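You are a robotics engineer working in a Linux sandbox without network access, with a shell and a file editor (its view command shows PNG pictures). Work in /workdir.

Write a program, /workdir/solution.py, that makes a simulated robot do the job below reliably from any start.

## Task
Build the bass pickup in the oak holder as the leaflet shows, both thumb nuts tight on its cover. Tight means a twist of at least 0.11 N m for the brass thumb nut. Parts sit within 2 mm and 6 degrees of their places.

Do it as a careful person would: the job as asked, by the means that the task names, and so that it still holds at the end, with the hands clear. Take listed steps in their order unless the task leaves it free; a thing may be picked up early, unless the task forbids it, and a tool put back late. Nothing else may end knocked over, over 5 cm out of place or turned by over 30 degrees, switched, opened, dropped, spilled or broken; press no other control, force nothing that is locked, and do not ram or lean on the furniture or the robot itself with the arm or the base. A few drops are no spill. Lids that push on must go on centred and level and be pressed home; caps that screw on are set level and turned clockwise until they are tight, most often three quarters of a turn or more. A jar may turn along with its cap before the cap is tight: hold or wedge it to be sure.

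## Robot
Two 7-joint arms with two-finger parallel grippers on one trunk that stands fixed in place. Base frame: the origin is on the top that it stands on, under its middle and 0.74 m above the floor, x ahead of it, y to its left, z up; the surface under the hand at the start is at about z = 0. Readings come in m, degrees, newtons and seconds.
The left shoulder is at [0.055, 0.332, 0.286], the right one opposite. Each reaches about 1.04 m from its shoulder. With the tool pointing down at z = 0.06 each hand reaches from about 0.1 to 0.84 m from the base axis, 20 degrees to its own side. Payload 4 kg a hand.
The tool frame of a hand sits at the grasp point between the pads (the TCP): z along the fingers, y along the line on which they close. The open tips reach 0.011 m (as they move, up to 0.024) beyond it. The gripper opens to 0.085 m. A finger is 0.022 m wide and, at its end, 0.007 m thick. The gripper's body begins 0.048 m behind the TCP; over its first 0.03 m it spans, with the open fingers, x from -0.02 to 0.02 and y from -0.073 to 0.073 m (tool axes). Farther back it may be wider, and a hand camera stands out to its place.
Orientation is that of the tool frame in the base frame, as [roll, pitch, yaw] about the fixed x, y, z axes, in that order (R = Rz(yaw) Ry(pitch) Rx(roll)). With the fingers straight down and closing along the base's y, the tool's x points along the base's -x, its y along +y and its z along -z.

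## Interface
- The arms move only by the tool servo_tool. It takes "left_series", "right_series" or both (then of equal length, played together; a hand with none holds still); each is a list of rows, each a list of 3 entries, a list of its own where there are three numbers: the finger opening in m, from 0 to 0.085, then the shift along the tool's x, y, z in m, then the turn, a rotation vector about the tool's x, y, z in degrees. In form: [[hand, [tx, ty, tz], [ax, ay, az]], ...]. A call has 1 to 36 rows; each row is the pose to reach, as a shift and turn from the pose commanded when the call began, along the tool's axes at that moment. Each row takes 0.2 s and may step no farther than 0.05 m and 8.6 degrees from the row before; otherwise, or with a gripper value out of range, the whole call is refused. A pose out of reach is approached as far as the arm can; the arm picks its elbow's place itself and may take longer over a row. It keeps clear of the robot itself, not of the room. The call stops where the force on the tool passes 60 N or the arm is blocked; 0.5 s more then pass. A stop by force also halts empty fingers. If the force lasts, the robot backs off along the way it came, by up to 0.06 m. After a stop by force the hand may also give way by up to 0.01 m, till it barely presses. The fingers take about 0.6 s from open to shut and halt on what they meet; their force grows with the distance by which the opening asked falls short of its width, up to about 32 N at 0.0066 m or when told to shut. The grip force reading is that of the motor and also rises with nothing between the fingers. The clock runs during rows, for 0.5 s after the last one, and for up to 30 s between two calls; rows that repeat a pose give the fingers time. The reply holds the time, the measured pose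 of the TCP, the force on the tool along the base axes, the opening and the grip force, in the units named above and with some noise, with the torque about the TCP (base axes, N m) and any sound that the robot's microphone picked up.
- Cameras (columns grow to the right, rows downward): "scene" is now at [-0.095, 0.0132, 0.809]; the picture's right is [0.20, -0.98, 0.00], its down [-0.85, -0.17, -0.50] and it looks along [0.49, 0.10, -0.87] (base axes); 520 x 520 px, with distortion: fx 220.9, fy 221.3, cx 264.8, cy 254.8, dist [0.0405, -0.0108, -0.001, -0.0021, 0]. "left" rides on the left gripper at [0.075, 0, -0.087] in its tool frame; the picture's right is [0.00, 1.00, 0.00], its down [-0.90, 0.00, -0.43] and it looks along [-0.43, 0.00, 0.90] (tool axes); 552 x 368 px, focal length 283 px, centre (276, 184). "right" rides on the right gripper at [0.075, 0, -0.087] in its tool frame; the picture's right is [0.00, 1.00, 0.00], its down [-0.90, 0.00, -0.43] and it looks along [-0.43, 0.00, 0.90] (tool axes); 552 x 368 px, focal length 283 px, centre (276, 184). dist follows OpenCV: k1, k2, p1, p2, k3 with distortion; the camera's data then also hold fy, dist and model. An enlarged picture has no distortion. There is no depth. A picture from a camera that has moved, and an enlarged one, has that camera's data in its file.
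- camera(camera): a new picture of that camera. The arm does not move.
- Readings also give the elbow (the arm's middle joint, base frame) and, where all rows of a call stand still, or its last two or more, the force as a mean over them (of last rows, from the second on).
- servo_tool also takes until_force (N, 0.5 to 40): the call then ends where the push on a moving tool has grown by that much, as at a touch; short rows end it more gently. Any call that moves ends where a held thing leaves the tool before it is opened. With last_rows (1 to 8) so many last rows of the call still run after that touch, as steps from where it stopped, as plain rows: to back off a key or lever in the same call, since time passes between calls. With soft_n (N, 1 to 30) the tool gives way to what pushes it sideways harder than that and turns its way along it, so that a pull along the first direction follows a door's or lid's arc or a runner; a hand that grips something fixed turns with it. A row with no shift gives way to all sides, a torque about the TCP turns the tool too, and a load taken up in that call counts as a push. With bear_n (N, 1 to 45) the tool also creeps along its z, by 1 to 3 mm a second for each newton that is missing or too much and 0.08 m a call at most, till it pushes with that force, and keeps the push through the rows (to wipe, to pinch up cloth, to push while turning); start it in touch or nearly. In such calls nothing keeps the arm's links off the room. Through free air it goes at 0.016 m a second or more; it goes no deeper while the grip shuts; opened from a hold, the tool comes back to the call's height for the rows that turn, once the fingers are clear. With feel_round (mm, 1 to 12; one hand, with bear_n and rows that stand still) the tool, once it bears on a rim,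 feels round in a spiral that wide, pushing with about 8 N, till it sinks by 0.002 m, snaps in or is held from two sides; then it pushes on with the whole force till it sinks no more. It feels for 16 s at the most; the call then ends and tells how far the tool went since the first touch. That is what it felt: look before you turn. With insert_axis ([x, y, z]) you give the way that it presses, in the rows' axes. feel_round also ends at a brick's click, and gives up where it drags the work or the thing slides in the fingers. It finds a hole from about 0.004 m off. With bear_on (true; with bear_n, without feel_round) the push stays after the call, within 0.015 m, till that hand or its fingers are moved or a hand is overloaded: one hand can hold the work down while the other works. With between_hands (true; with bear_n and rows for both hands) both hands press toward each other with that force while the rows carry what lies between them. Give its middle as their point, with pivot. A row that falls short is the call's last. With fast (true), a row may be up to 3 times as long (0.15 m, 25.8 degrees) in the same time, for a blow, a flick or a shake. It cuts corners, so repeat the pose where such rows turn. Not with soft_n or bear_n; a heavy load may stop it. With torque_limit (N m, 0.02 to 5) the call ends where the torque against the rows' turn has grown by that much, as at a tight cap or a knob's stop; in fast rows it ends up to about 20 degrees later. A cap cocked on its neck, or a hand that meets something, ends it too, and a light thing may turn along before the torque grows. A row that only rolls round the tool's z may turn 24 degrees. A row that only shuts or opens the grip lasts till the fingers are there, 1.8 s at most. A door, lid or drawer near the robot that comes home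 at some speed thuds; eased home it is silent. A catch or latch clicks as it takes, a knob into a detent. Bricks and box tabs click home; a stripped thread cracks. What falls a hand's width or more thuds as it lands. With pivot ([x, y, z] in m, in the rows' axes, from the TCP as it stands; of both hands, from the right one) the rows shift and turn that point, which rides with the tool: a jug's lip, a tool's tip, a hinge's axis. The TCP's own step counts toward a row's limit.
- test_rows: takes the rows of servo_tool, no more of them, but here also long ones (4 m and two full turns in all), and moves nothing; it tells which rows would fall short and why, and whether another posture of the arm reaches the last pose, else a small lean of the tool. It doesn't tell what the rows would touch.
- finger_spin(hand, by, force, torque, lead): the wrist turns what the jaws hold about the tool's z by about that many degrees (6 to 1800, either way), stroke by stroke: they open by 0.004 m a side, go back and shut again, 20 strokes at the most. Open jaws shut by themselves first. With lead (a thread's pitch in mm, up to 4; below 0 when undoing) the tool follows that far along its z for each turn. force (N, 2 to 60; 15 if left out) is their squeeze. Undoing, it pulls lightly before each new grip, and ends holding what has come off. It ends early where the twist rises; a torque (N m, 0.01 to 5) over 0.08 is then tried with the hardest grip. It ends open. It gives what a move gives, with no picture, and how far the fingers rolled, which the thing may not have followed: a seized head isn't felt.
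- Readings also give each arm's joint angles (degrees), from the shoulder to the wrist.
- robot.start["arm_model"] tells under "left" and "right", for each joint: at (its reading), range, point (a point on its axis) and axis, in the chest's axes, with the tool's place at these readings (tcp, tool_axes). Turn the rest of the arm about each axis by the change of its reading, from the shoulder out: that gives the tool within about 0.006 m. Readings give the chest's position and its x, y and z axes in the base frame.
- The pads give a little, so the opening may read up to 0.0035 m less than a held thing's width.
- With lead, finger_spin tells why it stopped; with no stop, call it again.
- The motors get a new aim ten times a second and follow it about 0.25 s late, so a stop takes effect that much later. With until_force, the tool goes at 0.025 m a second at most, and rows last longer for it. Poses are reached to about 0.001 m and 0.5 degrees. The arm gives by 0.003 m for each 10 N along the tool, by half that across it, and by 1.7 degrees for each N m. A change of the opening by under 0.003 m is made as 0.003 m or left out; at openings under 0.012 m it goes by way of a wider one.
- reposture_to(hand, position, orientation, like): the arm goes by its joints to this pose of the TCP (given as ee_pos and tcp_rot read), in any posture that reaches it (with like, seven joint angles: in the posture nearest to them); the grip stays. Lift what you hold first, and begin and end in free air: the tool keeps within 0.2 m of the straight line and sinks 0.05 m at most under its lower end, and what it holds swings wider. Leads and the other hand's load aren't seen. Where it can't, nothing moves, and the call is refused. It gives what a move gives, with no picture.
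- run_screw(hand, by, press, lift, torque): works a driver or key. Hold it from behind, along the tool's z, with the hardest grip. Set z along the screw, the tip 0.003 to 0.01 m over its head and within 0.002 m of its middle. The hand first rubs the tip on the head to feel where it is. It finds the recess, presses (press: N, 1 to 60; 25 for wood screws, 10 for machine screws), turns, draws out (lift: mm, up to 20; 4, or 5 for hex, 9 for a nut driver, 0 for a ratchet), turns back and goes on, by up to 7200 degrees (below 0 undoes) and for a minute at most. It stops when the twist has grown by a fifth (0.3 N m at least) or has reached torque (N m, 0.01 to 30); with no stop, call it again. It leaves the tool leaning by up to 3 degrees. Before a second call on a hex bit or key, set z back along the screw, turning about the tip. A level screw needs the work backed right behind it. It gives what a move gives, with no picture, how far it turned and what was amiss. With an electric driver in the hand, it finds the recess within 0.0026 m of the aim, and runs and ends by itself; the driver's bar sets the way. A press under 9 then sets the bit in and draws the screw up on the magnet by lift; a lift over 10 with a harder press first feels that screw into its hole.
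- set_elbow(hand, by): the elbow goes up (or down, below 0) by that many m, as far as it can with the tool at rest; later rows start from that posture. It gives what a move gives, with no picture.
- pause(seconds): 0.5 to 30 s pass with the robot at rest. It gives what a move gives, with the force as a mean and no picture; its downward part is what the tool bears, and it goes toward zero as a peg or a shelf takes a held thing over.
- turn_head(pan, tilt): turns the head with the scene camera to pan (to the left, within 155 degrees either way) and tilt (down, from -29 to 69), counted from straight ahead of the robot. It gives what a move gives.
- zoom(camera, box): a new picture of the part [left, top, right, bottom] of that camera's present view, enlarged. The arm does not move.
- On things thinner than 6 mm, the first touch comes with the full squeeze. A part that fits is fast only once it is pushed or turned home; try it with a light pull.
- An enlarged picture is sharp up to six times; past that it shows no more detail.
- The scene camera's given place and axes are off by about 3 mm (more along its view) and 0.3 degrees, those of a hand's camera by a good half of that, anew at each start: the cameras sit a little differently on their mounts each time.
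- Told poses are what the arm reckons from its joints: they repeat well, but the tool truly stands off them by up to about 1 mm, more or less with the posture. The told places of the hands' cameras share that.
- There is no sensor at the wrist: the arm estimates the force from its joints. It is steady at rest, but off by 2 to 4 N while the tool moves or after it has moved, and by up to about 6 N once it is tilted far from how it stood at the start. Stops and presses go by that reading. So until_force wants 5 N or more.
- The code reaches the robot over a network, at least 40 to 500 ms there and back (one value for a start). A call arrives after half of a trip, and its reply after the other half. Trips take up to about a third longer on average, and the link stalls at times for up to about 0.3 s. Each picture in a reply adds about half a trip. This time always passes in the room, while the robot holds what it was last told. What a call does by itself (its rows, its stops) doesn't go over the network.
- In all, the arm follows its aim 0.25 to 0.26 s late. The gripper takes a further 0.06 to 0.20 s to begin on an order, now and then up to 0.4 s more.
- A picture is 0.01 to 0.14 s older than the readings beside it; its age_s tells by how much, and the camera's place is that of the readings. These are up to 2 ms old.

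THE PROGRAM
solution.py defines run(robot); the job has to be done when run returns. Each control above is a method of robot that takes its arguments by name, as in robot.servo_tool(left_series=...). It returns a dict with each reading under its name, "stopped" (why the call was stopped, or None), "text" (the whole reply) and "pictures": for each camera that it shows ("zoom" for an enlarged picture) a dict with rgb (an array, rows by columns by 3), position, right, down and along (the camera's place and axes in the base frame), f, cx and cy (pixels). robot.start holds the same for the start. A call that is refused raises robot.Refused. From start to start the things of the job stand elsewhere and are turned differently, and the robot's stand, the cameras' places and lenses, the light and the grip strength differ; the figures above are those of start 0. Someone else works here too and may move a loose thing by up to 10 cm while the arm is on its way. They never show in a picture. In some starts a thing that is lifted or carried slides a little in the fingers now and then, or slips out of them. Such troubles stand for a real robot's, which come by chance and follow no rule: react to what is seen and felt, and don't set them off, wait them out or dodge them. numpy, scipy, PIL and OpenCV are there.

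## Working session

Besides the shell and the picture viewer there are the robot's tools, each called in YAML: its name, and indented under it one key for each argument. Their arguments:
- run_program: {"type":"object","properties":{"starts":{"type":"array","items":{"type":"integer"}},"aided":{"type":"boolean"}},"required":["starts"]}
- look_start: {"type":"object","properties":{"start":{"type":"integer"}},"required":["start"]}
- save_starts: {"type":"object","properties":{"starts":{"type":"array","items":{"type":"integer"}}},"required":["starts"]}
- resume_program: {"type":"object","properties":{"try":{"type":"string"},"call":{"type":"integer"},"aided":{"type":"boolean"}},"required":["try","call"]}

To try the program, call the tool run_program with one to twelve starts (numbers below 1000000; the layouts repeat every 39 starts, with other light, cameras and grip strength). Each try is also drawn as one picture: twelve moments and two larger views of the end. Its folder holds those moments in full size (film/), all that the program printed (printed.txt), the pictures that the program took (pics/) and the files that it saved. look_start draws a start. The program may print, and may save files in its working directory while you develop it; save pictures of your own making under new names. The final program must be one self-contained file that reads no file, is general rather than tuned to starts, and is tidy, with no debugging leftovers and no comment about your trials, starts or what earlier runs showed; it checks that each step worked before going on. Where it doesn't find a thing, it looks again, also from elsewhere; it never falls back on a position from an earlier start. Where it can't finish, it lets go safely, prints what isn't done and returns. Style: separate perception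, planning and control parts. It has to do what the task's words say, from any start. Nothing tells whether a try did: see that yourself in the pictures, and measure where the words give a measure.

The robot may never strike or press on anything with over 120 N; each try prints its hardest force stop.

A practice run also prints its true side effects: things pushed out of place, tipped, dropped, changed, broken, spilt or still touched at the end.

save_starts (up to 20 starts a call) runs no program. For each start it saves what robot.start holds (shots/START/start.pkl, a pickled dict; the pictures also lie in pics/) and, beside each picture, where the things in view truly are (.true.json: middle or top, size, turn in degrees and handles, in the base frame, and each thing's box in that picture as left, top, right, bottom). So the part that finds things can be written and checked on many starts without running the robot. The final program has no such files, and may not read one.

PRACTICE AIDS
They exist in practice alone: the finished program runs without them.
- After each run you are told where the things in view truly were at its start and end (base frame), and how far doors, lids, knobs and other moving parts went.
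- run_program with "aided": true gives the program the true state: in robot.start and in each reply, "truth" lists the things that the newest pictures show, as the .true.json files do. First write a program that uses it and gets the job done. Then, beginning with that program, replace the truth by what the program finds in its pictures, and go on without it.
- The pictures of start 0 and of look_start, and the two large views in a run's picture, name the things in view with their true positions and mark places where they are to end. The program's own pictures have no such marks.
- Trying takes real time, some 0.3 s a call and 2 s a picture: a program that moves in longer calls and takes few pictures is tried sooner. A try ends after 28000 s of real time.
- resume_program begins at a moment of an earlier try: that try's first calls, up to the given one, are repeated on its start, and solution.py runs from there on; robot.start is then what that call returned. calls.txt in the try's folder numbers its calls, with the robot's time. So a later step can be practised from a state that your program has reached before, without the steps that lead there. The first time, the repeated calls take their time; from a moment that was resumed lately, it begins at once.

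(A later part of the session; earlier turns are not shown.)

```bash
cd /workdir; cat src/30_perception.py src/31_finding.py
```

```text
# ======================================================================================
# Perception: pictures, and the fitting of drawings to their edges
# ======================================================================================

SIGHT_STEPS = np.geomspace(0.8, 80, 12)  # distances from an edge at which its line of sight is tested
WINDOW, TEXEL = 15.0, 0.75  # half the width and the grain of the window in which a pole's shading is judged


def camera_pose(picture):
    pose = shift(*np.multiply(picture['position'], 1000))
    pose[:3, :3] = Rotation.from_matrix(np.transpose([picture[axis] for axis in ('right', 'down', 'along')])).as_matrix()
    return pose


def blurred(image, sigma):
    return cv2.GaussianBlur(image.astype('f4'), (0, 0), sigma)


def sample(image, uv):
    """The image at pixel places (rows, columns, 2); zero outside it."""
    return cv2.remap(image, (uv - 0.5).astype('f4'), None, cv2.INTER_LINEAR)


class View:
    """A picture without distortion, its camera, its edges and the mask of what may be used of it."""

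    def __init__(self, picture, pose):
        self.pose, self.eye = pose, pose[:3, 3]
        self.focal, self.centre = picture['f'], np.array([picture['cx'], picture['cy']])
        self.rgb = picture['rgb']
        light = blurred((self.rgb.astype('f4') / 255) ** 2.2, 1.0)  # in linear light, blur does not shift an edge
        smooth = np.dstack([light.mean(2), 1.8 * (light[..., 0] - light[..., 2])])
        dx, dy = cv2.Sobel(smooth, -1, 1, 0), cv2.Sobel(smooth, -1, 0, 1)
        # Edges as vectors at twice their angle, so that it does not matter which side is the darker one.
        self.tensor = blurred(np.dstack([(dx * dx - dy * dy).sum(2), 2 * (dx * dy).sum(2)]), 0.7)
        energy, glow = norm(self.tensor), blurred(smooth[..., 0] + 0.01, 3) ** 1.4
        self.grain = 5 * glow * np.percentile(energy / glow, 40) + 1e-9
        crest = np.maximum(energy - blurred(energy, 3), 0)  # leaves out the soft edges of shadows
        self.field = unit(self.tensor) * (crest / (energy + self.grain))[..., None]
        self.usable = np.pad(np.ones(np.subtract(self.rgb.shape[:2], 6), 'u1'), 3)

    @cached_property
    def tints(self):
        """Brightness, warmth and redness of each pixel, as logarithms of their ratios to the bench's."""
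        red, green, blue = cv2.split(np.log(blurred(self.rgb, 1.2) + 10))
        tints = np.dstack([green, red - blue, red - green])
        grey = tints[::3, ::3][(abs(red - blue - 0.07) + (green < np.median(green) - 0.5))[::3, ::3] < 0.2]
        return tints - np.median(grey, 0) if len(grey) else tints

    def project(self, points):
        local = (points - self.eye) @ self.pose[:3, :3]
        return self.centre + self.focal * local[..., :2] / np.maximum(local[..., 2:], 1)

    def rays(self, uv):
        return unit(np.insert((uv - self.centre) / self.focal, 2, 1, axis=-1) @ self.pose[:3, :3].T)

    def on_level(self, uv, z):
        """Where the rays through these pixels reach a height."""
        rays = self.rays(uv)
        return self.eye + rays * (z - self.eye[2]) / np.minimum(rays[..., 2:], -0.05)

    def scale(self, point):
        """Pixels to the millimetre near a point."""
        return self.focal / max((point - self.eye) @ self.pose[:3, 2], 30)

    def bench_scale(self):
        return self.scale(self.on_level(np.array(self.usable.shape[::-1]) / 2, 10))

    def shows(self, points):
        return sample(self.usable, self.project(points)[None])[0] > 0 if len(points) else np.zeros(0, bool)

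    def mask_balls(self, centres, radii):
        rows, columns = self.usable.shape
        rays = self.rays(np.stack(np.meshgrid(np.arange(2, columns, 4), np.arange(2, rows, 4)), -1))
        tangents = ((centres - self.eye) ** 2).sum(1) - radii ** 2
        outside = tangents > 400
        free = (rays @ (centres[outside] - self.eye).T < np.sqrt(tangents[outside])).all(-1)
        self.usable &= cv2.resize(free.astype('u1'), (columns, rows))

    def beside(self, solids):
        """The mask of the pixels that these solids leave free."""
        free = np.ones_like(self.usable)
        for solid in solids:
            outline = cv2.convexHull(self.project(solid.corners()).clip(-2e4, 2e4).astype('i4'))
            cv2.fillConvexPoly(free, outline, 0)
            cv2.polylines(free, [outline], True, 0, 5)
        return free

    def mask_edges(self, thing, blockers=()):
        """Leaves out the edges that this thing accounts for, but not those of others that lie across it."""
        edges = self.edges(thing.shape, thing.pose, blockers)
        if len(edges):
            reach = 1 + 0.5 * self.scale(thing.middle)
            edges = edges[self.crossings(*self.trace(thing.pose, edges), reach)[1].max(1) > 0.5]
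        ends = self.project(apply(thing.pose, edges[:, :1] + np.array([[-1.7], [1.7]]) * edges[:, 1:]))
        cv2.polylines(self.usable, list(ends.astype('i4')), False, 0, int(3 + self.scale(thing.middle)))

    def edges(self, shape, pose, blockers=()):
        """The edge samples of a shape, in its own frame, that are neither hidden nor seen end on."""
        back = inverse(pose)
        eye = apply(back, self.eye)
        edges = shape.edges(eye)
        sight = unit(eye - edges[:, 0])
        path = edges[:, 0] + SIGHT_STEPS[:, None, None] * sight
        clear = distances(path, shape.solids + [solid.moved(back) for solid in blockers]).min((0, 2)) > -0.15
        return edges[clear & (abs((sight * edges[:, 1]).sum(1)) < 0.95)]

    def trace(self, pose, edges):
        """Pixels of edge samples, their normals in the picture, and these at twice the angle."""
        uv = self.project(apply(pose, edges[:, 0]))
        x, y = unit(self.project(apply(pose, edges[:, 0] + 0.1 * edges[:, 1])) - uv).T
        return uv, np.c_[y, -x], np.c_[y * y - x * x, -2 * x * y]

    def crossings(self, uv, normals, doubled, reach):
        """Offsets and strengths of the picture's edges that run alongside the samples."""
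        steps = about(reach + 1.5, 0.75)
        places = uv[:, None] + steps[:, None] * normals[:, None]
        tensor = sample(self.tensor, places)
        along = np.maximum((tensor * doubled[:, None]).sum(-1), 0)
        before, at, after = (np.sqrt(along[:, k:len(steps) - 2 + k]) for k in range(3))
        offsets = steps[1:-1] + 0.375 * (before - after) / np.minimum(before - 2 * at + after, -1e-9)
        peak = (at > before) & (at >= after) & (sample(self.usable, places[:, 1:-1]) > 0)
        return np.where(peak, offsets, 0), peak * (along / (norm(tensor) + sample(self.grain, uv[:, None]) + 1e-9))[:, 1:-1]


def scan(view, shape, poses, shifts, step, blockers=()):
    """Tries each pose at each shift, a step apart, and gives the one that best suits the picture's edges."""
    blur = max(0.7, 0.45 * step * view.scale(poses[0][:3, 3]))
    span = view.project(Thing(shape, poses[0]).middle + shifts)
    margin = 0.7 * (shape.length + shape.height) * view.scale(poses[0][:3, 3]) + 3 * blur
    (left, top), (right, bottom) = np.clip([span.min(0) - margin, span.max(0) + margin], 0, None).astype(int)
    window = np.s_[top:bottom, left:right]
    if not view.usable[window].any():
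        return poses[len(poses) // 2]
    field = blurred(view.field[window] * view.usable[window][..., None], blur)
    scores = np.zeros((len(poses), len(shifts)))
    for score, pose in zip(scores, poses):
        edges = view.edges(shape, pose, blockers)
        edges = edges[(middles(min(len(edges), 90)) * len(edges)).astype(int)]
        if len(edges):
            doubled = view.trace(pose, edges)[2]
            places = view.project(apply(pose, edges[:, 0]) + shifts[:, None]) - (left, top)
            weights = (((1 + doubled @ doubled.T) / 2) ** 4).sum(1) ** -0.6  # edges in a rare direction count more
            score[:] = np.einsum('ijk,jk,j->i', sample(field, places), doubled, weights) / weights.sum()
    which, where = np.unravel_index(scores.argmax(), scores.shape)
    return shift(*shifts[where]) @ poses[which]


def all_round(matches, doubled):
    """The mean match of some edges, marked down if those that run in one direction match badly."""
    angles = np.radians(np.arange(0, 360, 45))
    alike = ((1 + doubled @ [np.cos(angles), np.sin(angles)]) / 2) ** 4
    worst = ((matches @ alike + 0.5 * matches.mean()) / (alike.sum(0) + 0.5)).min()
    return np.sqrt(worst * matches.mean())


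def fit(view, shape, pose, spread, reach, blockers=(), least=0.6):
    """The thing moved onto the picture's edges that lie within reach. The spread tells how far it may be
    off, as shifts along and turns about its own axes; its support suffers if under the least share of it shows."""
    scale = view.scale(pose[:3, 3])
    fine, noise = max(0.7, 0.2 * scale), max(1.0, 0.3 * scale)
    prior = np.diag(1 / np.maximum(spread, 1e-3) ** 2)
    twist, unhidden = np.zeros(6), view.edges(shape, pose, blockers)
    for wide in np.geomspace(max(reach * scale, 3 * fine), 3 * fine, 3):
        now = pose @ twisted(twist)
        edges = unhidden[view.shows(apply(now, unhidden[:, 0]))]
        if len(edges) < 12:
            return Thing(shape, pose, 0.0)
        uv, normals, doubled = view.trace(now, edges)
        offsets, strengths = view.crossings(uv, normals, doubled, wide)
        slopes = np.transpose([((view.project(apply(pose @ twisted(twist + nudge), edges[:, 0])) - uv) * normals).sum(1)
                               for nudge in 0.1 * np.eye(6)]) / 0.1
        step = np.zeros(6)
        for width in np.geomspace(wide / 2, max(wide / 5, fine), 5):
            match = strengths * np.exp(-0.5 * ((offsets - (slopes @ step)[:, None]) / width) ** 2)
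            weights = match / (match.sum(1, keepdims=True) + 0.3) / noise ** 2
            step = np.linalg.solve(slopes.T * weights.sum(1) @ slopes + prior,
                                   slopes.T @ (weights * offsets).sum(1) - prior @ twist)
        twist += step
    shown = min(1, len(edges) / (least * len(unhidden)))
    return Thing(shape, pose @ twisted(twist), shown * all_round(match.max(1), doubled) / shape.crispness)



def shadings(axis, blur):
    """Patterns of brightness in a window round a pole, whose axis has its z along the line of sight: the window's
    weights, orthonormal patterns of the surroundings and of the pole, and bands along the thirds of its side."""
    axis = axis * (1 if axis[2] < 0 else -1)
    spots = (about(WINDOW, TEXEL) + 1j * about(WINDOW, TEXEL)[:, None]) * np.exp(-1j * np.arctan2(axis[1], axis[0]))
    along, across = spots.real, spots.imag
    radius, half = POLE.width / 2, (POLE.height / 2 - 0.3) * np.hypot(*axis[:2])
    bulge = -axis[2] * np.sqrt(np.maximum(radius ** 2 - across ** 2, 0))
    body = np.clip(0.5 + np.array([radius - abs(across), half + bulge - abs(along)]) / TEXEL, 0, 1).prod(0)
    end = body * np.clip(0.5 + (along - half + bulge) / TEXEL, 0, 1)
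    stripes = [np.maximum(0, 1 - abs(across - middle) / 1.2) for middle in np.linspace(-6.6, 6.6, 12)]
    ground = [shade * slope for shade in (1, blurred(body, 3.5 / TEXEL)) for slope in (1 + 0 * along, along, across)]
    own = [(body - end) * pattern for pattern in stripes[2:-2] + [along]] + [end, end * along]
    patterns = np.dstack(ground + [blurred(np.dstack(stripes[2:-2] + own), blur / TEXEL)])
    roots = np.sqrt(np.clip(3 - ndimage.distance_transform_edt(body < 0.5) * TEXEL / 2, 0, 1)).reshape(-1, 1)
    basis = roots * np.linalg.qr(roots * patterns.reshape(len(roots), -1))[0]
    thirds = [abs(along - axis[2] * 0.8 * radius - k * 0.55 * half) < 0.2 * half + 0.8 for k in (-1, 0, 1)]
    bands = np.transpose([(third * stripe).ravel() for third in thirds for stripe in stripes])
    return [part.astype('f4') for part in (roots[:, 0] ** 2, *np.hsplit(basis, [-len(own)]), bands / bands.sum(0))]


def gleam(view, pole, reach, turns):
    """Measures a pole on its side, whose outline is faint, by its shading: a light ridge from end to end.
    Its support is the share of the contrast round it that this explains."""
    ray = unit(pole.middle - view.eye)
    right = unit(np.cross(view.pose[:3, 1], ray))
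    frame = np.array([right, np.cross(ray, right), ray])
    steps, size = about(WINDOW + reach, TEXEL), len(about(WINDOW, TEXEL))
    patch = sample(view.tints[..., 0], view.project(pole.middle + np.dstack(np.meshgrid(steps, steps)) @ frame[:2]))
    windows = np.lib.stride_tricks.sliding_window_view((patch - np.median(patch)).clip(-0.45, 0.8), (size, size))
    count, windows = len(windows), windows.reshape(-1, size * size)
    squares, supports = windows ** 2 + 0.025 ** 2, []
    for angle in turns:
        weights, ground, own, bands = shadings(frame @ pole.tipped(z=angle)[:3, 2], max(0.65, 1.4 / view.scale(pole.middle)))
        left, middle, right = np.split((windows @ bands).reshape(-1, 3, 12), [3, 9], 2)
        ridge = (middle.max(2) - np.maximum(left.min(2), right.min(2))).min(1)
        contrast = norm(windows @ own) + 1e-6
        share = contrast ** 2 / (squares @ weights - norm(windows @ ground) ** 2)
        supports.append(share * np.clip(0.4 * ridge * np.sqrt(weights.sum()) / contrast, 0, 1))
    which, row, column = np.unravel_index(np.argmax(supports), (len(turns), count, count))
    middle = pole.middle + TEXEL * (np.array([column, row]) - count // 2) @ frame[:2]
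    pose = shift(*view.on_level(view.project(middle), pole.middle[2]) - pole.middle) @ pole.tipped(z=turns[which])
    return Thing(POLE, pose, np.max(supports) * view.shows(middle[None])[0])


# ======================================================================================
# Perception: finding things, and keeping track of the bench
# ======================================================================================

# Least and greatest brightness, warmth (red over blue) and redness (red over green), against the bench.
TINTS = {HOLDER: ((-1.2, 0.35, 0.14), (0.3, 0.9, 0.36)),
         PLATE: ((-1.7, 0.25, 0.2), (0.3, 1.2, 0.8)),
         COVER: ((-3.0, -0.2, -0.1), (-0.3, 0.1, 0.08)),
         COIL: ((-0.6, 0.1, -0.02), (0.9, 0.42, 0.14)),
         MAGNET: ((-1.5, -0.3, -0.1), (0.1, -0.03, 0.04)),
         NUT: ((-1.2, 0.72, 0.08), (0.8, 1.8, 0.33)),
         POLE: ((-0.75, -0.25, -0.12), (2.5, 0.25, 0.12))}
SURE = 0.42  # the support from which a thing counts as seen
PLAIN = 0.6  # the support from which no other explanation is sought


def attitudes(shape):
    """The ways in which a thing rests on a level surface, the usual one first."""
    on_side = shift(z=shape.width / 2) @ (turn(y=90) if shape.round else turn(x=90)) @ shift(z=-shape.height / 2)
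    return [np.eye(4)] if shape in (HOLDER, PLATE) else [np.eye(4), on_side]


def tinted(view, shape):
    return cv2.inRange(view.tints, *TINTS[shape]) // 255


def coloured(view, shape, points):
    """Whether the picture has the shape's colour at half of these points."""
    return sample(tinted(view, shape).astype('f4'), view.project(points)[None]).mean() >= 0.5
< truncated lines 259-313 >
...evel > 1:
        rough.append(Thing(shape, scan(view, shape, poses, places - places.mean(0), step)))
    seen = [settle(view, thing, step * (1.5 if shape.round else 2), spin % 180 / 2) for thing in rough]
    return max(seen, key=lambda thing: thing.support)


def separation(thing, others):
    """The least distance between a thing and others; it is below zero where they cut into each other."""
    if not others:
        return FAR
    least = distances(np.vstack([thing.outline(), thing.middle]), solids_of(others)).min()
    if thing.shape is COVER:  # it is hollow
        return least
    return min(least, distances(np.vstack([other.outline() for other in others]), thing.solids).min())


def possible(thing, others):
    """Whether a thing is clear of the bench top and of all that is as large, and so as sure, as itself."""
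    larger = [other for other in others if other.shape.length >= thing.shape.length]
    return min(separation(thing, larger), thing.bottom) > (-6 if thing.askew else -3)


def credit(view, thing, others):
    """The support of a thing, less for an unlikely way of resting; none for a wrong colour or an impossible place."""
    shape = thing.shape
    if shape.round:
        spots = [thing.middle + 0.3 * shape.width * grid(SIDES, SIDES, SIDES)] + [top_spots(thing)] * (thing.lean < 3)
        ground = distances([*thing.middle[:2], thing.bottom - 1], solids_of(others) + [layer(0)]).min()
        if not all(coloured(view, shape, points) for points in spots) or ground > 1 and not thing.askew:
            return 0.0
    if not possible(thing, others):
        return 0.0
    propped = thing.askew or thing.bottom > 2
    return thing.support - 0.06 * (thing.lean > 3) - propped * (0.05 if separation(thing, others) < 3 else 0.3)


def explain(view, shape, pixels, others, thorough):
    """The most credible thing of a shape at a patch of pixels, and its credit."""
    def best(things):
        return max([(thing, credit(view, thing, others)) for thing in things], key=lambda pair: pair[1], default=(None, 0))

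    def heights(attitude):
        return levels(view, pixels.mean(0), Thing(shape, attitude).middle[2], solids_of(others))

    if shape.round:
        plain = [laid(view, shape, attitude, level, pixels) for attitude in attitudes(shape) for level in heights(attitude)]
    else:
        plain = [laid(view, shape, np.eye(4), 0, pixels)]
    if not thorough or best(plain)[1] > PLAIN:
        return best(plain)
    if shape.round:
        starts = [thing for thing in plain if thing.bottom > 10 and thing.support > 0.28]
        starts = sorted(starts, key=lambda thing: -thing.support)[:3]
    else:
        plain += [laid(view, shape, attitude, level, pixels) for attitude in attitudes(shape)[1:] for level in heights(attitude)]
        starts = [laid(view, shape, np.eye(4), level, pixels) for level in (8, 20, 32, 44)] + plain[1:]
    return best(plain + [unsettle(view, thing) for thing in starts])


def patches(view, shape, free):
    """Patches of pixels that have the colour and roughly the size of the shape, the plainest first."""
    scale = view.bench_scale()
    alike = tinted(view, shape) * view.usable
    for _ in range(KIT.get(shape, 1) + 8):
        likeness = blurred(alike * free, 0.22 * min(shape.width, 30) * scale)
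        if likeness.max() < 0.5:
            return
        labels, _ = ndimage.label(likeness > 0.3)
        patch = labels == labels.flat[likeness.argmax()]
        before = free.sum()
        if 0.25 < patch.sum() / scale ** 2 / (shape.length * shape.width) < 15:
            yield np.argwhere(patch)[:, ::-1] + 0.5
        if free.sum() == before:
            alike[patch] = 0


def blobs(view, shape, free):
    """Discs of pixels round small spots that are lighter or darker than all round them, the plainest first.
    A steel part mirrors the bench; it shows only by its top, its gleam or its shadow."""
    scale = view.bench_scale()
    smooth = blurred(view.tints[..., 0], 3.2 * scale)
    xx, yy, xy = (cv2.Sobel(smooth, -1, *orders) for orders in ((2, 0), (0, 2), (1, 1)))
    marked = (abs(xx + yy) - np.hypot(xx - yy, 2 * xy)) * (3.2 * scale) ** 2 / 8
    peaks = (marked == ndimage.maximum_filter(marked, int(10 * scale))) & (marked > 0.008) & (tinted(view, shape) > 0)
    unexplained = blurred(norm(view.field) * view.usable, 4 * scale)
    disc = grid(about(9 * scale, 0.7 * scale), about(9 * scale, 0.7 * scale))[:, :2]
    disc = disc[norm(disc) < 9 * scale]
    for row, column in sorted(np.argwhere(peaks & (unexplained > 0.02)), key=lambda at: -marked[at[0], at[1]])[:60]:
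        if free[row, column]:
            yield disc + (column + 0.5, row + 0.5)


def find(view, shape, within, known=(), thorough=False):
    """Things of one shape besides the known ones: likely parts of the picture are tried against its edges.
    A thorough search also allows for things that lean on others."""
    free = view.beside(solids_of(thing for thing in known if thing.shape is shape))
    found = []
    for pixels in (blobs if shape is POLE else patches)(view, shape, free):
        if within(view.on_level(pixels, shape.height / 2)).mean() > 0.5:
            thing, worth = explain(view, shape, pixels, [*known, *found], thorough)
            if worth > SURE and within(thing.middle[None])[0]:
                found.append(thing)
                view.mask_edges(thing)
                free &= view.beside(thing.solids)
    return found


def locate_camera(view, gap):
    """The true place of a hand's camera in the tool frame, from a view of its fingers in that frame."""
    pads = Shape('rubber', finger_pads(gap, 1.5))
    pose = scan(view, pads, [np.eye(4)], grid(about(6, 0.75), about(6, 0.75), about(7.5, 0.75)), 0.75)
    seen = fit(view, pads, pose, [3, 3, 3, 0.03, 0.03, 0.1], 0.8)
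    return inverse(seen.pose) @ view.pose, seen.support


def measure_held(view, tool, held):
    """The held thing in the tool frame, measured afresh; it may have slid or tipped between the pads."""
    spread = [3, 0.5, 0.7, 0.4, 2, 0.4]
    seen = fit(view, held.shape, tool @ held.pose, spread, 1.5)
    if seen.support < SURE:
        poses = [held.moved(tool).tipped(*angle * tool[:3, 1]) for angle in about(32, 4)]
        slides = grid(about(9, 0.75), zs=about(4, 2)) @ tool[:3, :3].T
        slid = fit(view, held.shape, scan(view, held.shape, poses, slides, 0.75), [3, 0.5, 2, 0.4, 3, 0.4], 1.5)
        seen = slid if slid.support > seen.support + 0.08 else seen
    return seen.moved(inverse(tool))


class Bench:
    """What is known of the work place, of the loose parts and of the pickup so far."""

    def __init__(self, holder):
        self.anchor = levelled(holder.pose) @ turn(z=180 * (heading(holder.pose) < 0))  # it is screwed down here
        self.frame = self.anchor  # where it seems to be from the hand's present place
        self.seats = leaflet_steps()
        self.pole_block = Thing(POLE_BLOCK, self.axes @ POLE_BLOCK_PLACE)
        self.leaflet = Thing(LEAFLET, self.axes @ LEAFLET_PLACE)
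        self.loose = []
        self.failures = []  # the places at which a part could not be taken
        self.cells = apply(self.axes, grid(np.arange(-320, 300, 20), np.arange(-360, 360, 20), [8]))
        self.doubt = self.within(self.cells) * 1.0  # how likely each cell is to hold a part that is not known

    @property
    def axes(self):
        """The frame of the work place: at the holder, x away from the robot and y to its left."""
        return self.anchor @ turn(z=-90)

    @property
    def built(self):
        return [Thing(seat.shape, self.frame @ seat.pose) for seat in self.seats if seat.pose is not None]

    @property
    def things(self):
        return self.built + [self.pole_block] + self.loose

    @property
    def fixtures(self):
        """The tall things that the arms must keep away from."""
        around = [solid.moved(self.axes) for solid in WALLS + NEXT_PLACE]
        return around + [LEAFLET_STAND.moved(self.leaflet.pose)] + HEAD_POST + ROOM

    @property
    def strays(self):
        """The loose parts that lie on or over the holder."""
        over = block((-86, 86), (-34, 34), (15, FAR)).moved(self.frame)
        return [thing for thing in self.loose if distances(thing.outline(), [over]).min() < 0 and self.troubles(thing) < 6]

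    def troubles(self, thing):
        return sum(norm(place - thing.middle) < 12 for place in self.failures)

    def target(self, seat):
        return self.frame @ seat.host.pose @ seat.place

    def within(self, points):
        """Which points lie over the part of the bench where parts can be."""
        points = points * [1, 1, 0] + [0, 0, 3]
        inside = distances(points, [WORK_AREA.moved(self.axes)])[:, 0] < 0
        return inside & (distances(points, self.fixtures).min(1) > -8) & (distances(points, ARM_FEET).min(1) > 2)

    def follow(self):
        """Anchors the holder where it was last measured, and moves all that the head saw along with it."""
        move = shift(*(self.frame - self.anchor)[:2, 3])
        self.anchor = levelled(self.frame)
        self.cells = apply(move, self.cells)
        for thing in [self.pole_block, self.leaflet] + self.loose:
            thing.pose = move @ thing.pose

    def suspect(self, point):
        """A part has gone from here."""
        self.doubt += 3 * self.within(self.cells) * np.exp(-norm((self.cells - point)[:, :2]) / 70)

    def likeliest(self):
        """The place at which a look is most likely to turn up a part that is not known."""
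        nearness = np.exp(-(norm(self.cells[:, None] - self.cells) / 80) ** 2)
        best = (nearness @ self.doubt).argmax()
        self.doubt *= 1 - 0.7 * nearness[best]
        return self.cells[best]

    def observe(self, view):
        """Brings the loose parts up to date with a view."""
        view.usable &= view.beside([LEAFLET_STAND.moved(self.leaflet.pose)] + POST_FOOT)
        self.doubt[view.shows(self.cells)] *= 0.15
        expected = [thing for thing in self.loose if view.shows(thing.corners(3)).all()]
        pickup = joined(self.built, self.frame)
        known, blockers = self.built + [self.pole_block], solids_of(self.strays)
        for thing in (pickup, self.pole_block):
            seen = settle(view, thing, 5, 0, blockers) if view.shows(thing.outline()).any() else thing
            view.mask_edges(seen if seen.support > 0.15 else thing, blockers)
        view.usable &= view.beside([screw.moved(self.frame) for screw in SCREWS])
        for shape, count in KIT.items():
            if sum(thing.shape is shape for thing in known) < count:
                known += self.observe_shape(view, shape, known, expected)

    def observe_shape(self, view, shape, known, expected):
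        """Updates the loose parts of one shape, and gives them."""
        before = [thing for thing in self.loose if thing.shape is shape]
        elsewhere = [thing for thing in before if thing not in expected]
        thorough = len(elsewhere) + sum(thing.shape is shape for thing in known) < KIT[shape]
        later = [thing for thing in self.loose if thing not in known and thing.shape is not shape]
        again = {thing: settle(view, thing, 6, 4 if not shape.round else 15 if thing.lean > 45 else 0)
                 for thing in before if view.shows(thing.outline()).any()}
        fresh = find(view, shape, self.within, known + later, thorough)
        for thing in before:
            seen, rival = again.get(thing), self.counterpart(thing, fresh)
            if rival:
                fresh.remove(rival)
                if not seen or rival.support > seen.support + (0.12 if abs(rival.lean - thing.lean) > 45 else -0.05):
                    seen = rival
            if seen and seen is not rival:
                view.mask_edges(seen if seen.support > 0.15 else thing)
            if seen and seen.support > (0.8 * SURE if thing in expected else thing.support) and possible(seen, known):
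                thing.pose, thing.support = seen.pose, seen.support
            elif thing in expected or not possible(thing, known):
                self.loose.remove(thing)
                self.suspect(thing.middle)
        self.loose += fresh
        return [thing for thing in self.loose if thing.shape is shape]

    @staticmethod
    def counterpart(thing, others):
        near = [other for other in others if other.shape is thing.shape
                and norm(other.middle - thing.middle) < max(9, 0.6 * thing.shape.width)]
        return min(near, key=lambda other: norm(other.middle - thing.middle), default=None)

    def register(self, view, blockers=(), reach=4.0):
        """Measures the pickup from where the hand is now, which takes up the arm's own error there."""
        pickup = joined(self.built, self.frame).shape
        rough = settle(view, Thing(pickup, self.anchor), reach, reach / 5, blockers)
        seen = fit(view, pickup, rough.pose, [2, 2, 1, 0.05, 0.05, 0.5], 1.0, blockers, least=0.15)
        if seen.support > 0.3:
            self.frame = seen.pose
        return seen.support > 0.3

    def remeasure(self, view, seat):
        """Measures where a seated part lies within its play."""
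        others = solids_of(Thing(other.shape, self.frame @ other.pose)
                           for other in self.seats if other.pose is not None and other is not seat)
        seen = fit(view, seat.shape, self.target(seat), [0.3, 0.3, 0, 0, 0, 0.2], 1.0, others, least=0.3)
        if seen.support > 0.25:
            seat.pose = inverse(self.frame) @ seen.pose

    def inspect(self, view, seat):
        """The part at a seat, measured with freedom to sit high or askew, and whether it shows where it should."""
        shape, expected, blockers = seat.shape, Thing(seat.shape, self.target(seat)), solids_of(self.built)
        for thing in self.built if shape.round else ():
            view.mask_edges(thing, expected.solids)
        pose = scan(view, shape, [expected.pose], grid(zs=np.arange(-4, seat.entry + 2, 0.5)), 1.0, blockers)
        if shape.round:
            seen = fit(view, shape, pose, [0.3, 0.3, 3, 0.5, 0.5, 0], 1.0, blockers, least=0.4)
            seen.support *= coloured(view, shape, top_spots(seen))
            return seen, seen.support > 0.3 and -3 < seen.middle[2] - expected.middle[2] < 1.6
        seen = fit(view, shape, pose, [1.5, 1.5, 1, 1, 2, 1.5], 2.0, blockers, least=0.4)
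        home = fit(view, shape, expected.pose, [0.4, 0.4, 0.3, 0.2, 0.2, 0.3], 0.8, blockers, least=0.4)
        seen = home if home.support > 0.92 * seen.support else seen
        errors = (view.project(seen.corners()) - view.project(expected.corners())) / view.scale(expected.middle)
        upward = unit(view.project(expected.middle + [0, 0, 1]) - view.project(expected.middle))
        return seen, seen.support > 0.3 and abs(errors @ upward).max() < 1.6 and norm(errors).max() < 3

    def accept(self, view, seat):
        seat.pose = seat.host.pose @ seat.place
        self.remeasure(view, seat)
```

```bash
cd /workdir; sed -n 26,90p src/31_finding.py
```

```text
def coloured(view, shape, points):
    """Whether the picture has the shape's colour at half of these points."""
    return sample(tinted(view, shape).astype('f4'), view.project(points)[None]).mean() >= 0.5


def top_spots(thing):
    """Points on the top of a round thing."""
    return apply(thing.pose, 0.22 * thing.shape.width * grid(SIDES, SIDES) + [0, 0, thing.shape.height])


def settle(view, thing, reach, turning=0.0, blockers=()):
    """Measures a thing whose place is known to within a reach and a turn."""
    seen = [gleam(view, thing, reach, about(turning, 3))] if thing.shape is POLE and thing.lean > 45 else []
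    if not seen or thing.bottom > 1:
        step = max(0.8, reach / 8)
        poses = [thing.tipped(z=angle) for angle in about(turning, np.degrees(3 * step / max(thing.shape.length, 20)))]
        pose = scan(view, thing.shape, poses, grid(about(reach, step), about(reach, step)), step, blockers)
        upright = abs(pose[2, :3]) > 0.7
        spread = np.r_[np.where(upright, 0.2, 5), 5 * upright]
        seen.append(fit(view, thing.shape, pose, spread.clip(2) if thing.askew else spread, 1.5 * step, blockers))
    return max(seen, key=lambda thing: thing.support)


def unsettle(view, thing):
    """Measures a thing that may lean on others, starting from a level pose that looks roughly alike."""
    across = thing.pose[:3, 2 if thing.on_edge else 1]
    along = np.cross(across, (0, 0, 1))
    pitches, rolls = (about(36, 12), about(36, 12)) if thing.shape.round else (about(30, 6), about(30, 15))
    poses = [thing.tipped(*pitch * across + roll * along) for pitch in pitches for roll in rolls]
    pose = scan(view, thing.shape, poses, grid(about(6, 1.5), about(6, 1.5)), 1.5)
    depth = 1.5 if thing.shape.round else 6
    for reach in (3, 1.5):
        thing = fit(view, thing.shape, pose, [depth, depth, depth, 8, 6, 4], reach)
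        pose = thing.pose
    return thing


def levels(view, pixel, rise, solids):
    """The heights of the surfaces on which a thing whose middle shows near this pixel could rest."""
    solids = [solid for solid in solids if min(solid.half[:2]) > 3] + [layer(0)]
    tops = np.array([solid.corners()[:, 2].max() for solid in solids])
    places = np.array([view.on_level(pixel, top + rise) for top in tops])
    borne = distances(places - [0, 0, rise], solids).diagonal() < 3
    tops = np.sort(tops[borne & (distances(places, solids).min(-1) > -3)])
    return tops[np.diff(tops, append=FAR) > 2]


def laid(view, shape, attitude, level, pixels):
    """The shape in an attitude and at a level, moved and turned to where it best suits a patch of pixels."""
    start = Thing(shape, attitude)
    step = np.clip(shape.length / 25, 1.0, 4.0)
    spin = 6 if not shape.round else 12 if start.lean else 180
    angles = range(0, 360 if shape is COVER and start.lean else 180, spin)
    places = view.on_level(pixels, level + start.middle[2])
    places = np.unique((places / step).round(), axis=0) * step * [1, 1, 0]
    poses = [shift(*places.mean(0)[:2], level) @ turn(z=angle) @ attitude for angle in angles]
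    rough = [gleam(view, Thing(shape, poses[0]), 9, angles)] if shape is POLE and start.lean else []
    if not rough or level > 1:
        rough.append(Thing(shape, scan(view, shape, poses, places - places.mean(0), step)))
    seen = [settle(view, thing, step * (1.5 if shape.round else 2), spin % 180 / 2) for thing in rough]
    return max(seen, key=lambda thing: thing.support)


def separation(thing, others):
```

```bash
cd /workdir; cat src/40_kinematics.py src/50_control.py
```

```text
# ======================================================================================
# Planning: kinematics, clearance and routes
# ======================================================================================


class Kinematics:
    """One arm, described standing straight up with all joints at zero."""

    def __init__(self, model, chest):
        self.limits = np.array(model['range'], float)
        self.points = apply(chest, np.multiply(model['point'], 1000))
        self.axes = unit(np.array(model['axis'])) @ chest[:3, :3].T
        tool = shift(*np.multiply(model['tcp'], 1000))
        tool[:3, :3] = Rotation.from_matrix(np.transpose(model['tool_axes'])).as_matrix()
        links = self.links(-np.array(model['at']))
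        self.points, self.axes = self.joints(links)
        self.tool = links[-1] @ chest @ tool
        self.shoulder = np.r_[self.points[0, :2], self.points[1, 2]]

    def links(self, q):
        """How each link is moved from the upright arm, for joint angles (..., 7)."""
        angle = np.radians(q)[..., None, None]
        cross = np.cross(np.eye(3), self.axes[:, None])
        spin = np.eye(3) + np.sin(angle) * cross + (1 - np.cos(angle)) * (cross @ cross)
        links = np.zeros(np.shape(q) + (4, 4))
        links[..., :3, :3] = spin
        links[..., :3, 3] = self.points - (spin @ self.points[..., None])[..., 0]
        links[..., 3, 3] = 1
        for i in range(1, 7):
            links[..., i, :, :] = links[..., i - 1, :, :] @ links[..., i, :, :]
        return links

    def joints(self, links):
        spin = links[..., :3, :3]
        return (spin @ self.points[..., None])[..., 0] + links[..., :3, 3], (spin @ self.axes[..., None])[..., 0]

    def forward(self, q):
        return self.links(q)[..., -1, :, :] @ self.tool

    def slack(self, q):
        """Degrees left to the nearest joint limit or to a stretched elbow."""
        low = self.limits[:, 0] + [0, 0, 0, 15, 0, 0, 0]
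        return np.minimum(q - low, self.limits[:, 1] - q).min(-1)

    def converge(self, q, target, rounds=3):
        """The postures nearest to q (n, 7) with the tool at the target, and which of them got there."""
        for left in range(rounds, -1, -1):
            links = self.links(q)
            tool = links[:, -1] @ self.tool
            twist = Rotation.from_matrix(target[..., :3, :3] @ tool[:, :3, :3].swapaxes(1, 2)).as_rotvec()
            error = np.c_[target[..., :3, 3] - tool[:, :3, 3], 300 * twist]
            if not left:
                return q, norm(error) < 0.5
            points, axes = self.joints(links)
            jacobian = np.concatenate([np.cross(axes, tool[:, None, :3, 3] - points), 300 * axes], 2)
            gram = jacobian.swapaxes(1, 2) @ jacobian + 4 * np.eye(6)
            q = q + np.degrees(jacobian @ np.linalg.solve(gram, error[..., None]))[..., 0]

    def postures(self, target):
        """Postures that reach the target, with the elbow at steps round its circle."""
        upper, fore = np.diff(self.points[[1, 3, 5], 2])
        span = target[:3, 3] - (self.tool[2, 3] - self.points[5, 2]) * target[:3, 2] - self.shoulder
        length = norm(span)
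        if not 220 < length < upper + fore - 5:
            return np.zeros((0, 7))
        along = (upper ** 2 - fore ** 2 + length ** 2) / (2 * length)
        side = unit(np.cross([0, 0, 1], span))
        swivel = np.radians(np.arange(-60, 61, 10))[:, None]
        elbow = along * span / length + np.sqrt(upper ** 2 - along ** 2) * (
            np.cos(swivel) * np.cross(span / length, side) + np.sin(swivel) * side)
        first, second = unit(elbow), unit(span - elbow)
        hinge = unit(np.cross(first, second))
        bend = np.degrees(np.arccos((first * second).sum(1)))

        def frames(axis):
            return np.stack([np.cross(hinge, axis), hinge, axis], 2)

        def both_ways(m):
            angles = np.degrees([np.arctan2(m[:, 1, 2], m[:, 0, 2]), np.arccos(m[:, 2, 2].clip(-1, 1)),
                                 np.arctan2(m[:, 2, 1], -m[:, 2, 0])]).T
            return angles, angles * [1, -1, 1] + [180, 0, 180]

        wrist = frames(second).swapaxes(1, 2) @ target[:3, :3] @ self.tool[:3, :3].T
        q = np.vstack([np.c_[a, bend, b] for a in both_ways(frames(first)) for b in both_ways(wrist)])
        q = wrap(q * np.sign(self.axes.sum(1)))
        q = q[(self.slack(q) > 0) & (abs(q[:, [2, 4]]).max(1) < 110)]  # leaves out twisted shoulders and wrists
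        if not len(q):
            return q
        q, reached = self.converge(q, target)
        return q[reached & (self.slack(q) > JOINT_SLACK)]


DOWN = turn(x=180)
JOINT_SLACK = 3.0
REST = np.array([0.0, -20, 0, 62, 0, 30, 0])
LEVERS = np.array([800, 900, 550, 600, 320, 330, 110]) * np.pi / 180  # sweep of the arm per degree of a joint

# Balls that wrap the arm: joints before it, height above the shoulder, offset outward, radius.
ARM_BALLS = np.array([
    (0, -255, 0, 50), (0, -205, 0, 50), (0, -155, 0, 50), (1, -110, 0, 52), (1, -60, -12, 56), (1, 0, -28, 55),
    (2, 0, 32, 55), (2, 60, 24, 54), (2, 120, 12, 52), (2, 180, 10, 52), (3, 240, 10, 54), (3, 300, 12, 54),
    (3, 360, 24, 54), (3, 421, 32, 55), (4, 421, -24, 55), (4, 480, -14, 52), (4, 540, 0, 44), (4, 590, 0, 42),
    (4, 640, 0, 42), (5, 690, 12, 42), (5, 735, 16, 44), (6, 735, -16, 44), (6, 780, -12, 42), (6, 830, 0, 40)])


class Arm:
    """What the planner knows of an arm: its shape, its posture and what it holds."""

    def __init__(self, name, model, chest):
        self.name = name
        self.kinematics = Kinematics(model, chest)
        self.side = np.sign(self.kinematics.shoulder[1])
        self.q = np.array(model['at'], float)
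        self.tool = self.aim = self.kinematics.forward(self.q)
        self.gap = self.asked_gap = WIDE_OPEN
        self.held = None  # a thing, with its pose in the tool frame
        self.camera = CAMERA_MOUNT

    def grips(self, thing):
        """Whether the fingers stand as far apart as they do on this thing."""
        return abs(self.gap - thing.breadth) < 2.5

    def balls(self, q, hand):
        """Centres (..., n, 3) and radii of the arm's balls, followed by those of the hand."""
        links = self.kinematics.links(q)
        frames = np.concatenate([np.broadcast_to(np.eye(4), links[..., :1, :, :].shape), links], -3)
        frames = frames[..., ARM_BALLS[:, 0], :3, :]
        upright = self.kinematics.shoulder + np.c_[0 * ARM_BALLS[:, 1], self.side * ARM_BALLS[:, 2], ARM_BALLS[:, 1]]
        arm = (frames[..., :3] @ upright[..., None])[..., 0] + frames[..., 3]
        tool = links[..., -1, :, :] @ self.kinematics.tool
        placed = hand[:, :3] @ tool[..., :3, :3].swapaxes(-1, -2) + tool[..., None, :3, 3]
        return np.concatenate([arm, placed], -2), np.r_[ARM_BALLS[:, 3], hand[:, 3]]


class Space:
    """The room in which one arm, with given balls at its hand, can move while the other stands still.
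    A laden hand has to stay low and point down, so that a part that slips does not fall far."""

    def __init__(self, arm, hand, solids, other, other_q, laden=False):
        self.arm, self.hand, self.solids, self.laden = arm, hand, solids, laden
        self.kinematics = arm.kinematics
        centres, radii = other.balls(other_q, hand_balls(WIDE_OPEN))
        self.other = centres[radii > 12], radii[radii > 12]
        self.moving = np.r_[ARM_BALLS[:, 0] > 1, np.ones(len(hand), bool)]
        self.outer = np.r_[ARM_BALLS[:, 1] > 600, np.ones(len(hand), bool)]
        self.inner = np.r_[ARM_BALLS[:, 1] < 200, np.zeros(len(hand), bool)]

    def clearance(self, q):
        return self.gaps(q).min(1)

    def gaps(self, q):
        """For postures (n, 7): the room beyond the safety margins to each solid, to the arm itself,
        to the other arm and to the edge of the elbow-up postures, which are those that the robot keeps to."""
        centres, radii = self.arm.balls(q, self.hand)
        centres = centres.astype('f4')
        padded = radii * 1.15

        def between(chosen, others, other_radii):
            a = centres[:, chosen]
            squares = (a ** 2).sum(-1)[..., None] + (others ** 2).sum(-1)[..., None, :] - 2 * a @ others.swapaxes(-1, -2)
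            return (np.sqrt(np.maximum(squares, 0)) - padded[chosen, None] - other_radii).min((1, 2))

        room = (distances(centres[:, self.moving], self.solids) - padded[self.moving, None]).min(1)
        own = between(self.outer, centres[:, self.inner], radii[self.inner] + 8)
        other = between(self.moving & (radii > 6), self.other[0].astype('f4'), self.other[1] + 15)
        shoulder, elbow, wrist = (centres[:, np.flatnonzero(ARM_BALLS[:, 1] == z)].mean(1) for z in (0, 421, 735))
        line = unit(wrist - shoulder)
        outward = unit(np.cross(line, np.cross(elbow - shoulder, line)))
        upward = outward[:, 2] / np.hypot(line[:, 0], line[:, 1])
        gaps = np.c_[room, own, other, 400 * (upward - np.cos(np.radians(62))), elbow[:, 0] + 130]
        if self.laden:
            tool = self.kinematics.forward(q)
            gaps = np.c_[gaps, 200 - tool[:, 2, 3], -200 * (tool[:, 2, 2] + 0.5)]
        return gaps

    def descents(self, q, start, end):
        """Follows the straight line from start to end from the postures q, as the servo would.
        Gives the postures at the end and the least clearance and joint slack on the way."""
        steps = int(max(norm(end[:3, 3] - start[:3, 3]) / 30, angle_between(start, end) / 15)) + 1
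        room, slack = self.clearance(q), self.kinematics.slack(q)
        for share in np.arange(1, steps + 1) / steps:
            q, reached = self.kinematics.converge(q, between_poses(start, end, share), 2)
            room = np.where(reached, np.minimum(room, self.clearance(q)), -np.inf)
            slack = np.minimum(slack, self.kinematics.slack(q))
        return q, room, slack

    def free(self, a, b, least):
        shares = np.linspace(0, 1, int(abs(b - a) @ LEVERS / 18) + 2)[:, None]
        return all((self.gaps(a + part * (b - a)) >= least).all() for part in (shares[::6], shares))

    def level_route(self, a, b, least, depth=3):
        """A direct route, propped up by postures at the height of its ends wherever it would sag."""
        if self.free(a, b, least):
            return [b]
        if not depth:
            return None
        start, middle, end = self.kinematics.forward(np.array([a, (a + b) / 2, b]))
        prop = raised(middle, max(0, (start[2, 3] + end[2, 3]) / 2 - middle[2, 3]) + 12)
        (q,), (reached,) = self.kinematics.converge((a + b)[None] / 2, prop, 5)
        if not reached or self.kinematics.slack(q) < JOINT_SLACK or (self.gaps(q[None]) < least).any():
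            return None
        first = self.level_route(a, q, least, depth - 1)
        second = first and self.level_route(q, b, least, depth - 1)
        return second and first + second

    def searched_route(self, a, b, least):
        """A route found by growing random trees from both ends, then shortened."""
        chance = np.random.default_rng(0)
        low, high = self.kinematics.limits.T + np.array([[20], [-8]])
        trees = [([a], [-1]), ([b], [-1])]

        def grow(tree, goal, steps):
            nodes, parents = tree
            at = int(norm((np.array(nodes) - goal) * LEVERS).argmin())
            for _ in range(steps):
                way = goal - nodes[at]
                share = min(1.0, 250 / max(norm(way * LEVERS), 1e-6))
                if not self.free(nodes[at], nodes[at] + share * way, least):
                    break
                nodes.append(nodes[at] + share * way)
                parents.append(at)
                at = len(nodes) - 1
                if share == 1:
                    return at, True
            return at, False

        def branch(tree, at):
            return [] if at < 0 else branch(tree, tree[1][at]) + [tree[0][at]]

        for attempt in range(150 if self.laden else 1500):
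            one, other = trees[attempt % 2], trees[1 - attempt % 2]
            goal = chance.normal(a + chance.random() * (b - a), chance.uniform(15, 70) / (1 + self.laden))
            if self.laden:
                tool = self.kinematics.forward(goal)
                goal = self.kinematics.converge(goal[None], shift(*tool[:2, 3], 150) @ turn(z=heading(tool)) @ DOWN)[0][0]
            tip, _ = grow(one, goal.clip(low, high), 3)
            meeting, met = grow(other, one[0][tip], 30)
            if met:
                path = branch(one, tip) + branch(other, meeting)[-2::-1]
                return self.shortened(path[::-1] if attempt % 2 else path, least, chance)[1:]
        return None

    def shortened(self, path, least, chance):
        for _ in range(60):
            if len(path) < 3:
                break
            i, j = np.sort(chance.choice(len(path) - 1, 2, replace=False))
            a, b = (path[k] + chance.random() * (path[k + 1] - path[k]) for k in (i, j))
            if self.free(a, b, least):
                path = path[:i + 1] + [a, b] + path[j + 1:]
        kept = [0]
        while kept[-1] < len(path) - 1:
            kept.append(next(j for j in range(len(path) - 1, kept[-1], -1)
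                             if j == kept[-1] + 1 or self.free(path[kept[-1]], path[j], least)))
        return [path[i] for i in kept]

    def hops(self, a, b):
        """Splits a move until the tool stays near a straight line, so that the robot takes it as it is."""
        places = self.kinematics.forward(np.linspace(a, b, 13))[:, :3, 3]
        bulge = norm(places - np.linspace(places[0], places[-1], 13)).max()
        if bulge < 130 and places[:, 2].min() > places[[0, -1], 2].min() - 30 and abs(b - a).max() < 170:
            return [b]
        return self.hops(a, (a + b) / 2) + self.hops((a + b) / 2, b)

    def route(self, a, b):
        """Postures that lead from a to b in joint-straight hops, or None."""
        least = np.minimum(0, self.gaps(np.array([a, b])).min(0) - 0.5)
        path = self.level_route(a, b, least) or self.searched_route(a, b, least)
        return path and [q for start, end in zip([a] + path, path) for q in self.hops(start, end)]
# ======================================================================================
# Control: the calls to the robot
# ======================================================================================

TOUCH = 7.0  # newtons at which a guarded move ends


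class Setback(Exception):
    """A step did not work out; the message tells which."""


class Rig:
    def __init__(self, robot):
        self.robot, start = robot, robot.start
        chest = shift(*np.multiply(start['chest position'], 1000))
        chest[:3, :3] = np.transpose(start['chest axes'])
        self.arms = [Arm(name, start['arm_model'][name], chest) for name in ('right', 'left')]
        self.lenses = start['pictures']
        self.read(start)
        for arm in self.arms:
            arm.aim = arm.tool

    def read(self, reply):
        for arm in self.arms:
            arm.q = np.array(reply[f'{arm.name}_joint angles'], float)
            arm.gap = 1000 * reply[f'{arm.name}_finger_gap']
            arm.tool = shift(*np.multiply(reply[f'{arm.name}_ee_pos'], 1000))
            arm.tool[:3, :3] = Rotation.from_euler('xyz', reply[f'{arm.name}_tcp_rot'], degrees=True).as_matrix()

    def call(self, control, **arguments):
        try:
            return getattr(self.robot, control)(**arguments)
        except self.robot.Refused as refusal:
            raise Setback(f'{control} was refused: {refusal}') from None

    def act(self, arm, goal, control, **arguments):
        """Makes a call that moves an arm toward a goal, and keeps track of the pose that it is told to hold."""
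        reply = self.call(control, **arguments)
        self.read(reply)
        arrived = goal is not None and not reply['stopped'] and norm(arm.tool[:3, 3] - goal[:3, 3]) < 4
        arm.aim = goal if arrived else arm.tool
        return reply

    def hop(self, arm, q):
        """Goes to a posture by the joints; if that is refused, the servo takes the tool along the same path."""
        goal = arm.kinematics.forward(q)
        angles = Rotation.from_matrix(goal[:3, :3]).as_euler('xyz', degrees=True)
        try:
            stopped = self.act(arm, goal, 'reposture_to', hand=arm.name, position=(goal[:3, 3] / 1000).tolist(),
                               orientation=angles.tolist(), like=q.tolist())['stopped']
        except Setback:
            path = np.linspace(arm.q, q, int(abs(q - arm.q).max() / 15) + 2)[1:]
            stopped = any(self.move(arm, pose) for pose in arm.kinematics.forward(path))
        if stopped:
            raise Setback(f'the {arm.name} arm was stopped on its way')

    def move(self, arm, goal, stride=15.0, wait=0, **options):
        """Moves the tool along a straight line; tells whether it was stopped on the way."""
        way = inverse(arm.aim) @ goal
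        offset, twist = way[:3, 3], rotation_vector(way)
        count = int(min(36 - wait, max(norm(offset) / stride, norm(twist) / 6) + 1))
        rows = [[arm.asked_gap / 1000, (share * offset / 1000).tolist(), (share * twist).tolist()]
                for share in np.arange(1, count + 1) / count]
        options[f'{arm.name}_series'] = rows + rows[-1:] * wait
        return bool(self.act(arm, goal, 'servo_tool', **options)['stopped'])

    def lower(self, arm, goal, force=TOUCH, stride=4.0):
        """Moves until the goal or a touch; gives the height above the goal at which the tool ends."""
        self.move(arm, goal, stride, until_force=force)
        return arm.tool[2, 3] - goal[2, 3]

    @staticmethod
    def trimmed(arm, goal):
        """The goal, offset by the level distance by which the tool now lags behind its aim."""
        return shift(*(arm.aim - arm.tool)[:2, 3].clip(-1.5, 1.5)) @ goal

    def set_fingers(self, arm, gap):
        arm.asked_gap = float(min(gap, WIDE_OPEN))
        self.move(arm, arm.aim, wait=1)

    def spin(self, arm, angle, torque, pitch):
        """Grips a nut, turns it and lets it go; gives the reason if the turn ended early."""
        reply = self.act(arm, None, 'finger_spin', hand=arm.name, by=angle, force=15, torque=torque,
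                         lead=pitch if angle > 0 else -pitch)
        return reply['stopped'] or ''

    def zoom(self, camera, pose, points):
        """An enlarged picture that takes in the points."""
        lens = self.lenses[camera]
        size = np.array(lens['rgb'].shape[1::-1], float)
        local = apply(inverse(pose), points)
        uv = ([lens['cx'], lens['cy']] + lens['f'] * local[:, :2] / np.maximum(local[:, 2:], 1)).clip(0, size)
        half = size / 2 * np.clip((np.ptp(uv, axis=0) / size).max() + 0.02, 1 / 6, 1)
        centre = ((uv.min(0) + uv.max(0)) / 2).clip(half, size - half)
        return self.call('zoom', camera=camera, box=np.r_[centre - half, centre + half].tolist())['pictures']['zoom']

    def overlook(self, points):
        """A view of the points from the head."""
        picture = self.zoom('scene', camera_pose(self.lenses['scene']), points)
        return self.masked(View(picture, camera_pose(picture)))

    def look(self, arm, points):
        """A view of the points from a hand; the place of its camera also gives that of the tool."""
        picture = self.zoom(arm.name, arm.tool @ arm.camera, points)
        arm.tool = camera_pose(picture) @ inverse(CAMERA_MOUNT)
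        return self.masked(View(picture, arm.tool @ arm.camera))

    def finger_view(self, arm):
        """A view of the hand's own fingers, in the tool frame."""
        points = np.vstack([pad.corners() for pad in finger_pads(arm.gap + 16)])
        return View(self.zoom(arm.name, CAMERA_MOUNT, points), CAMERA_MOUNT)

    def masked(self, view):
        for arm in self.arms:
            hand = hand_balls(arm.gap)
            centres, radii = arm.balls(arm.q, hand)
            centres[-len(hand):] = apply(arm.tool, hand[:, :3])
            view.mask_balls(centres, np.where(radii > 35, 1.2 * radii, radii))
            if norm(arm.tool[:3, 3] - view.eye) < 150:
                view.usable &= view.beside([pad.moved(arm.tool) for pad in finger_pads(arm.gap)])
        return view
```

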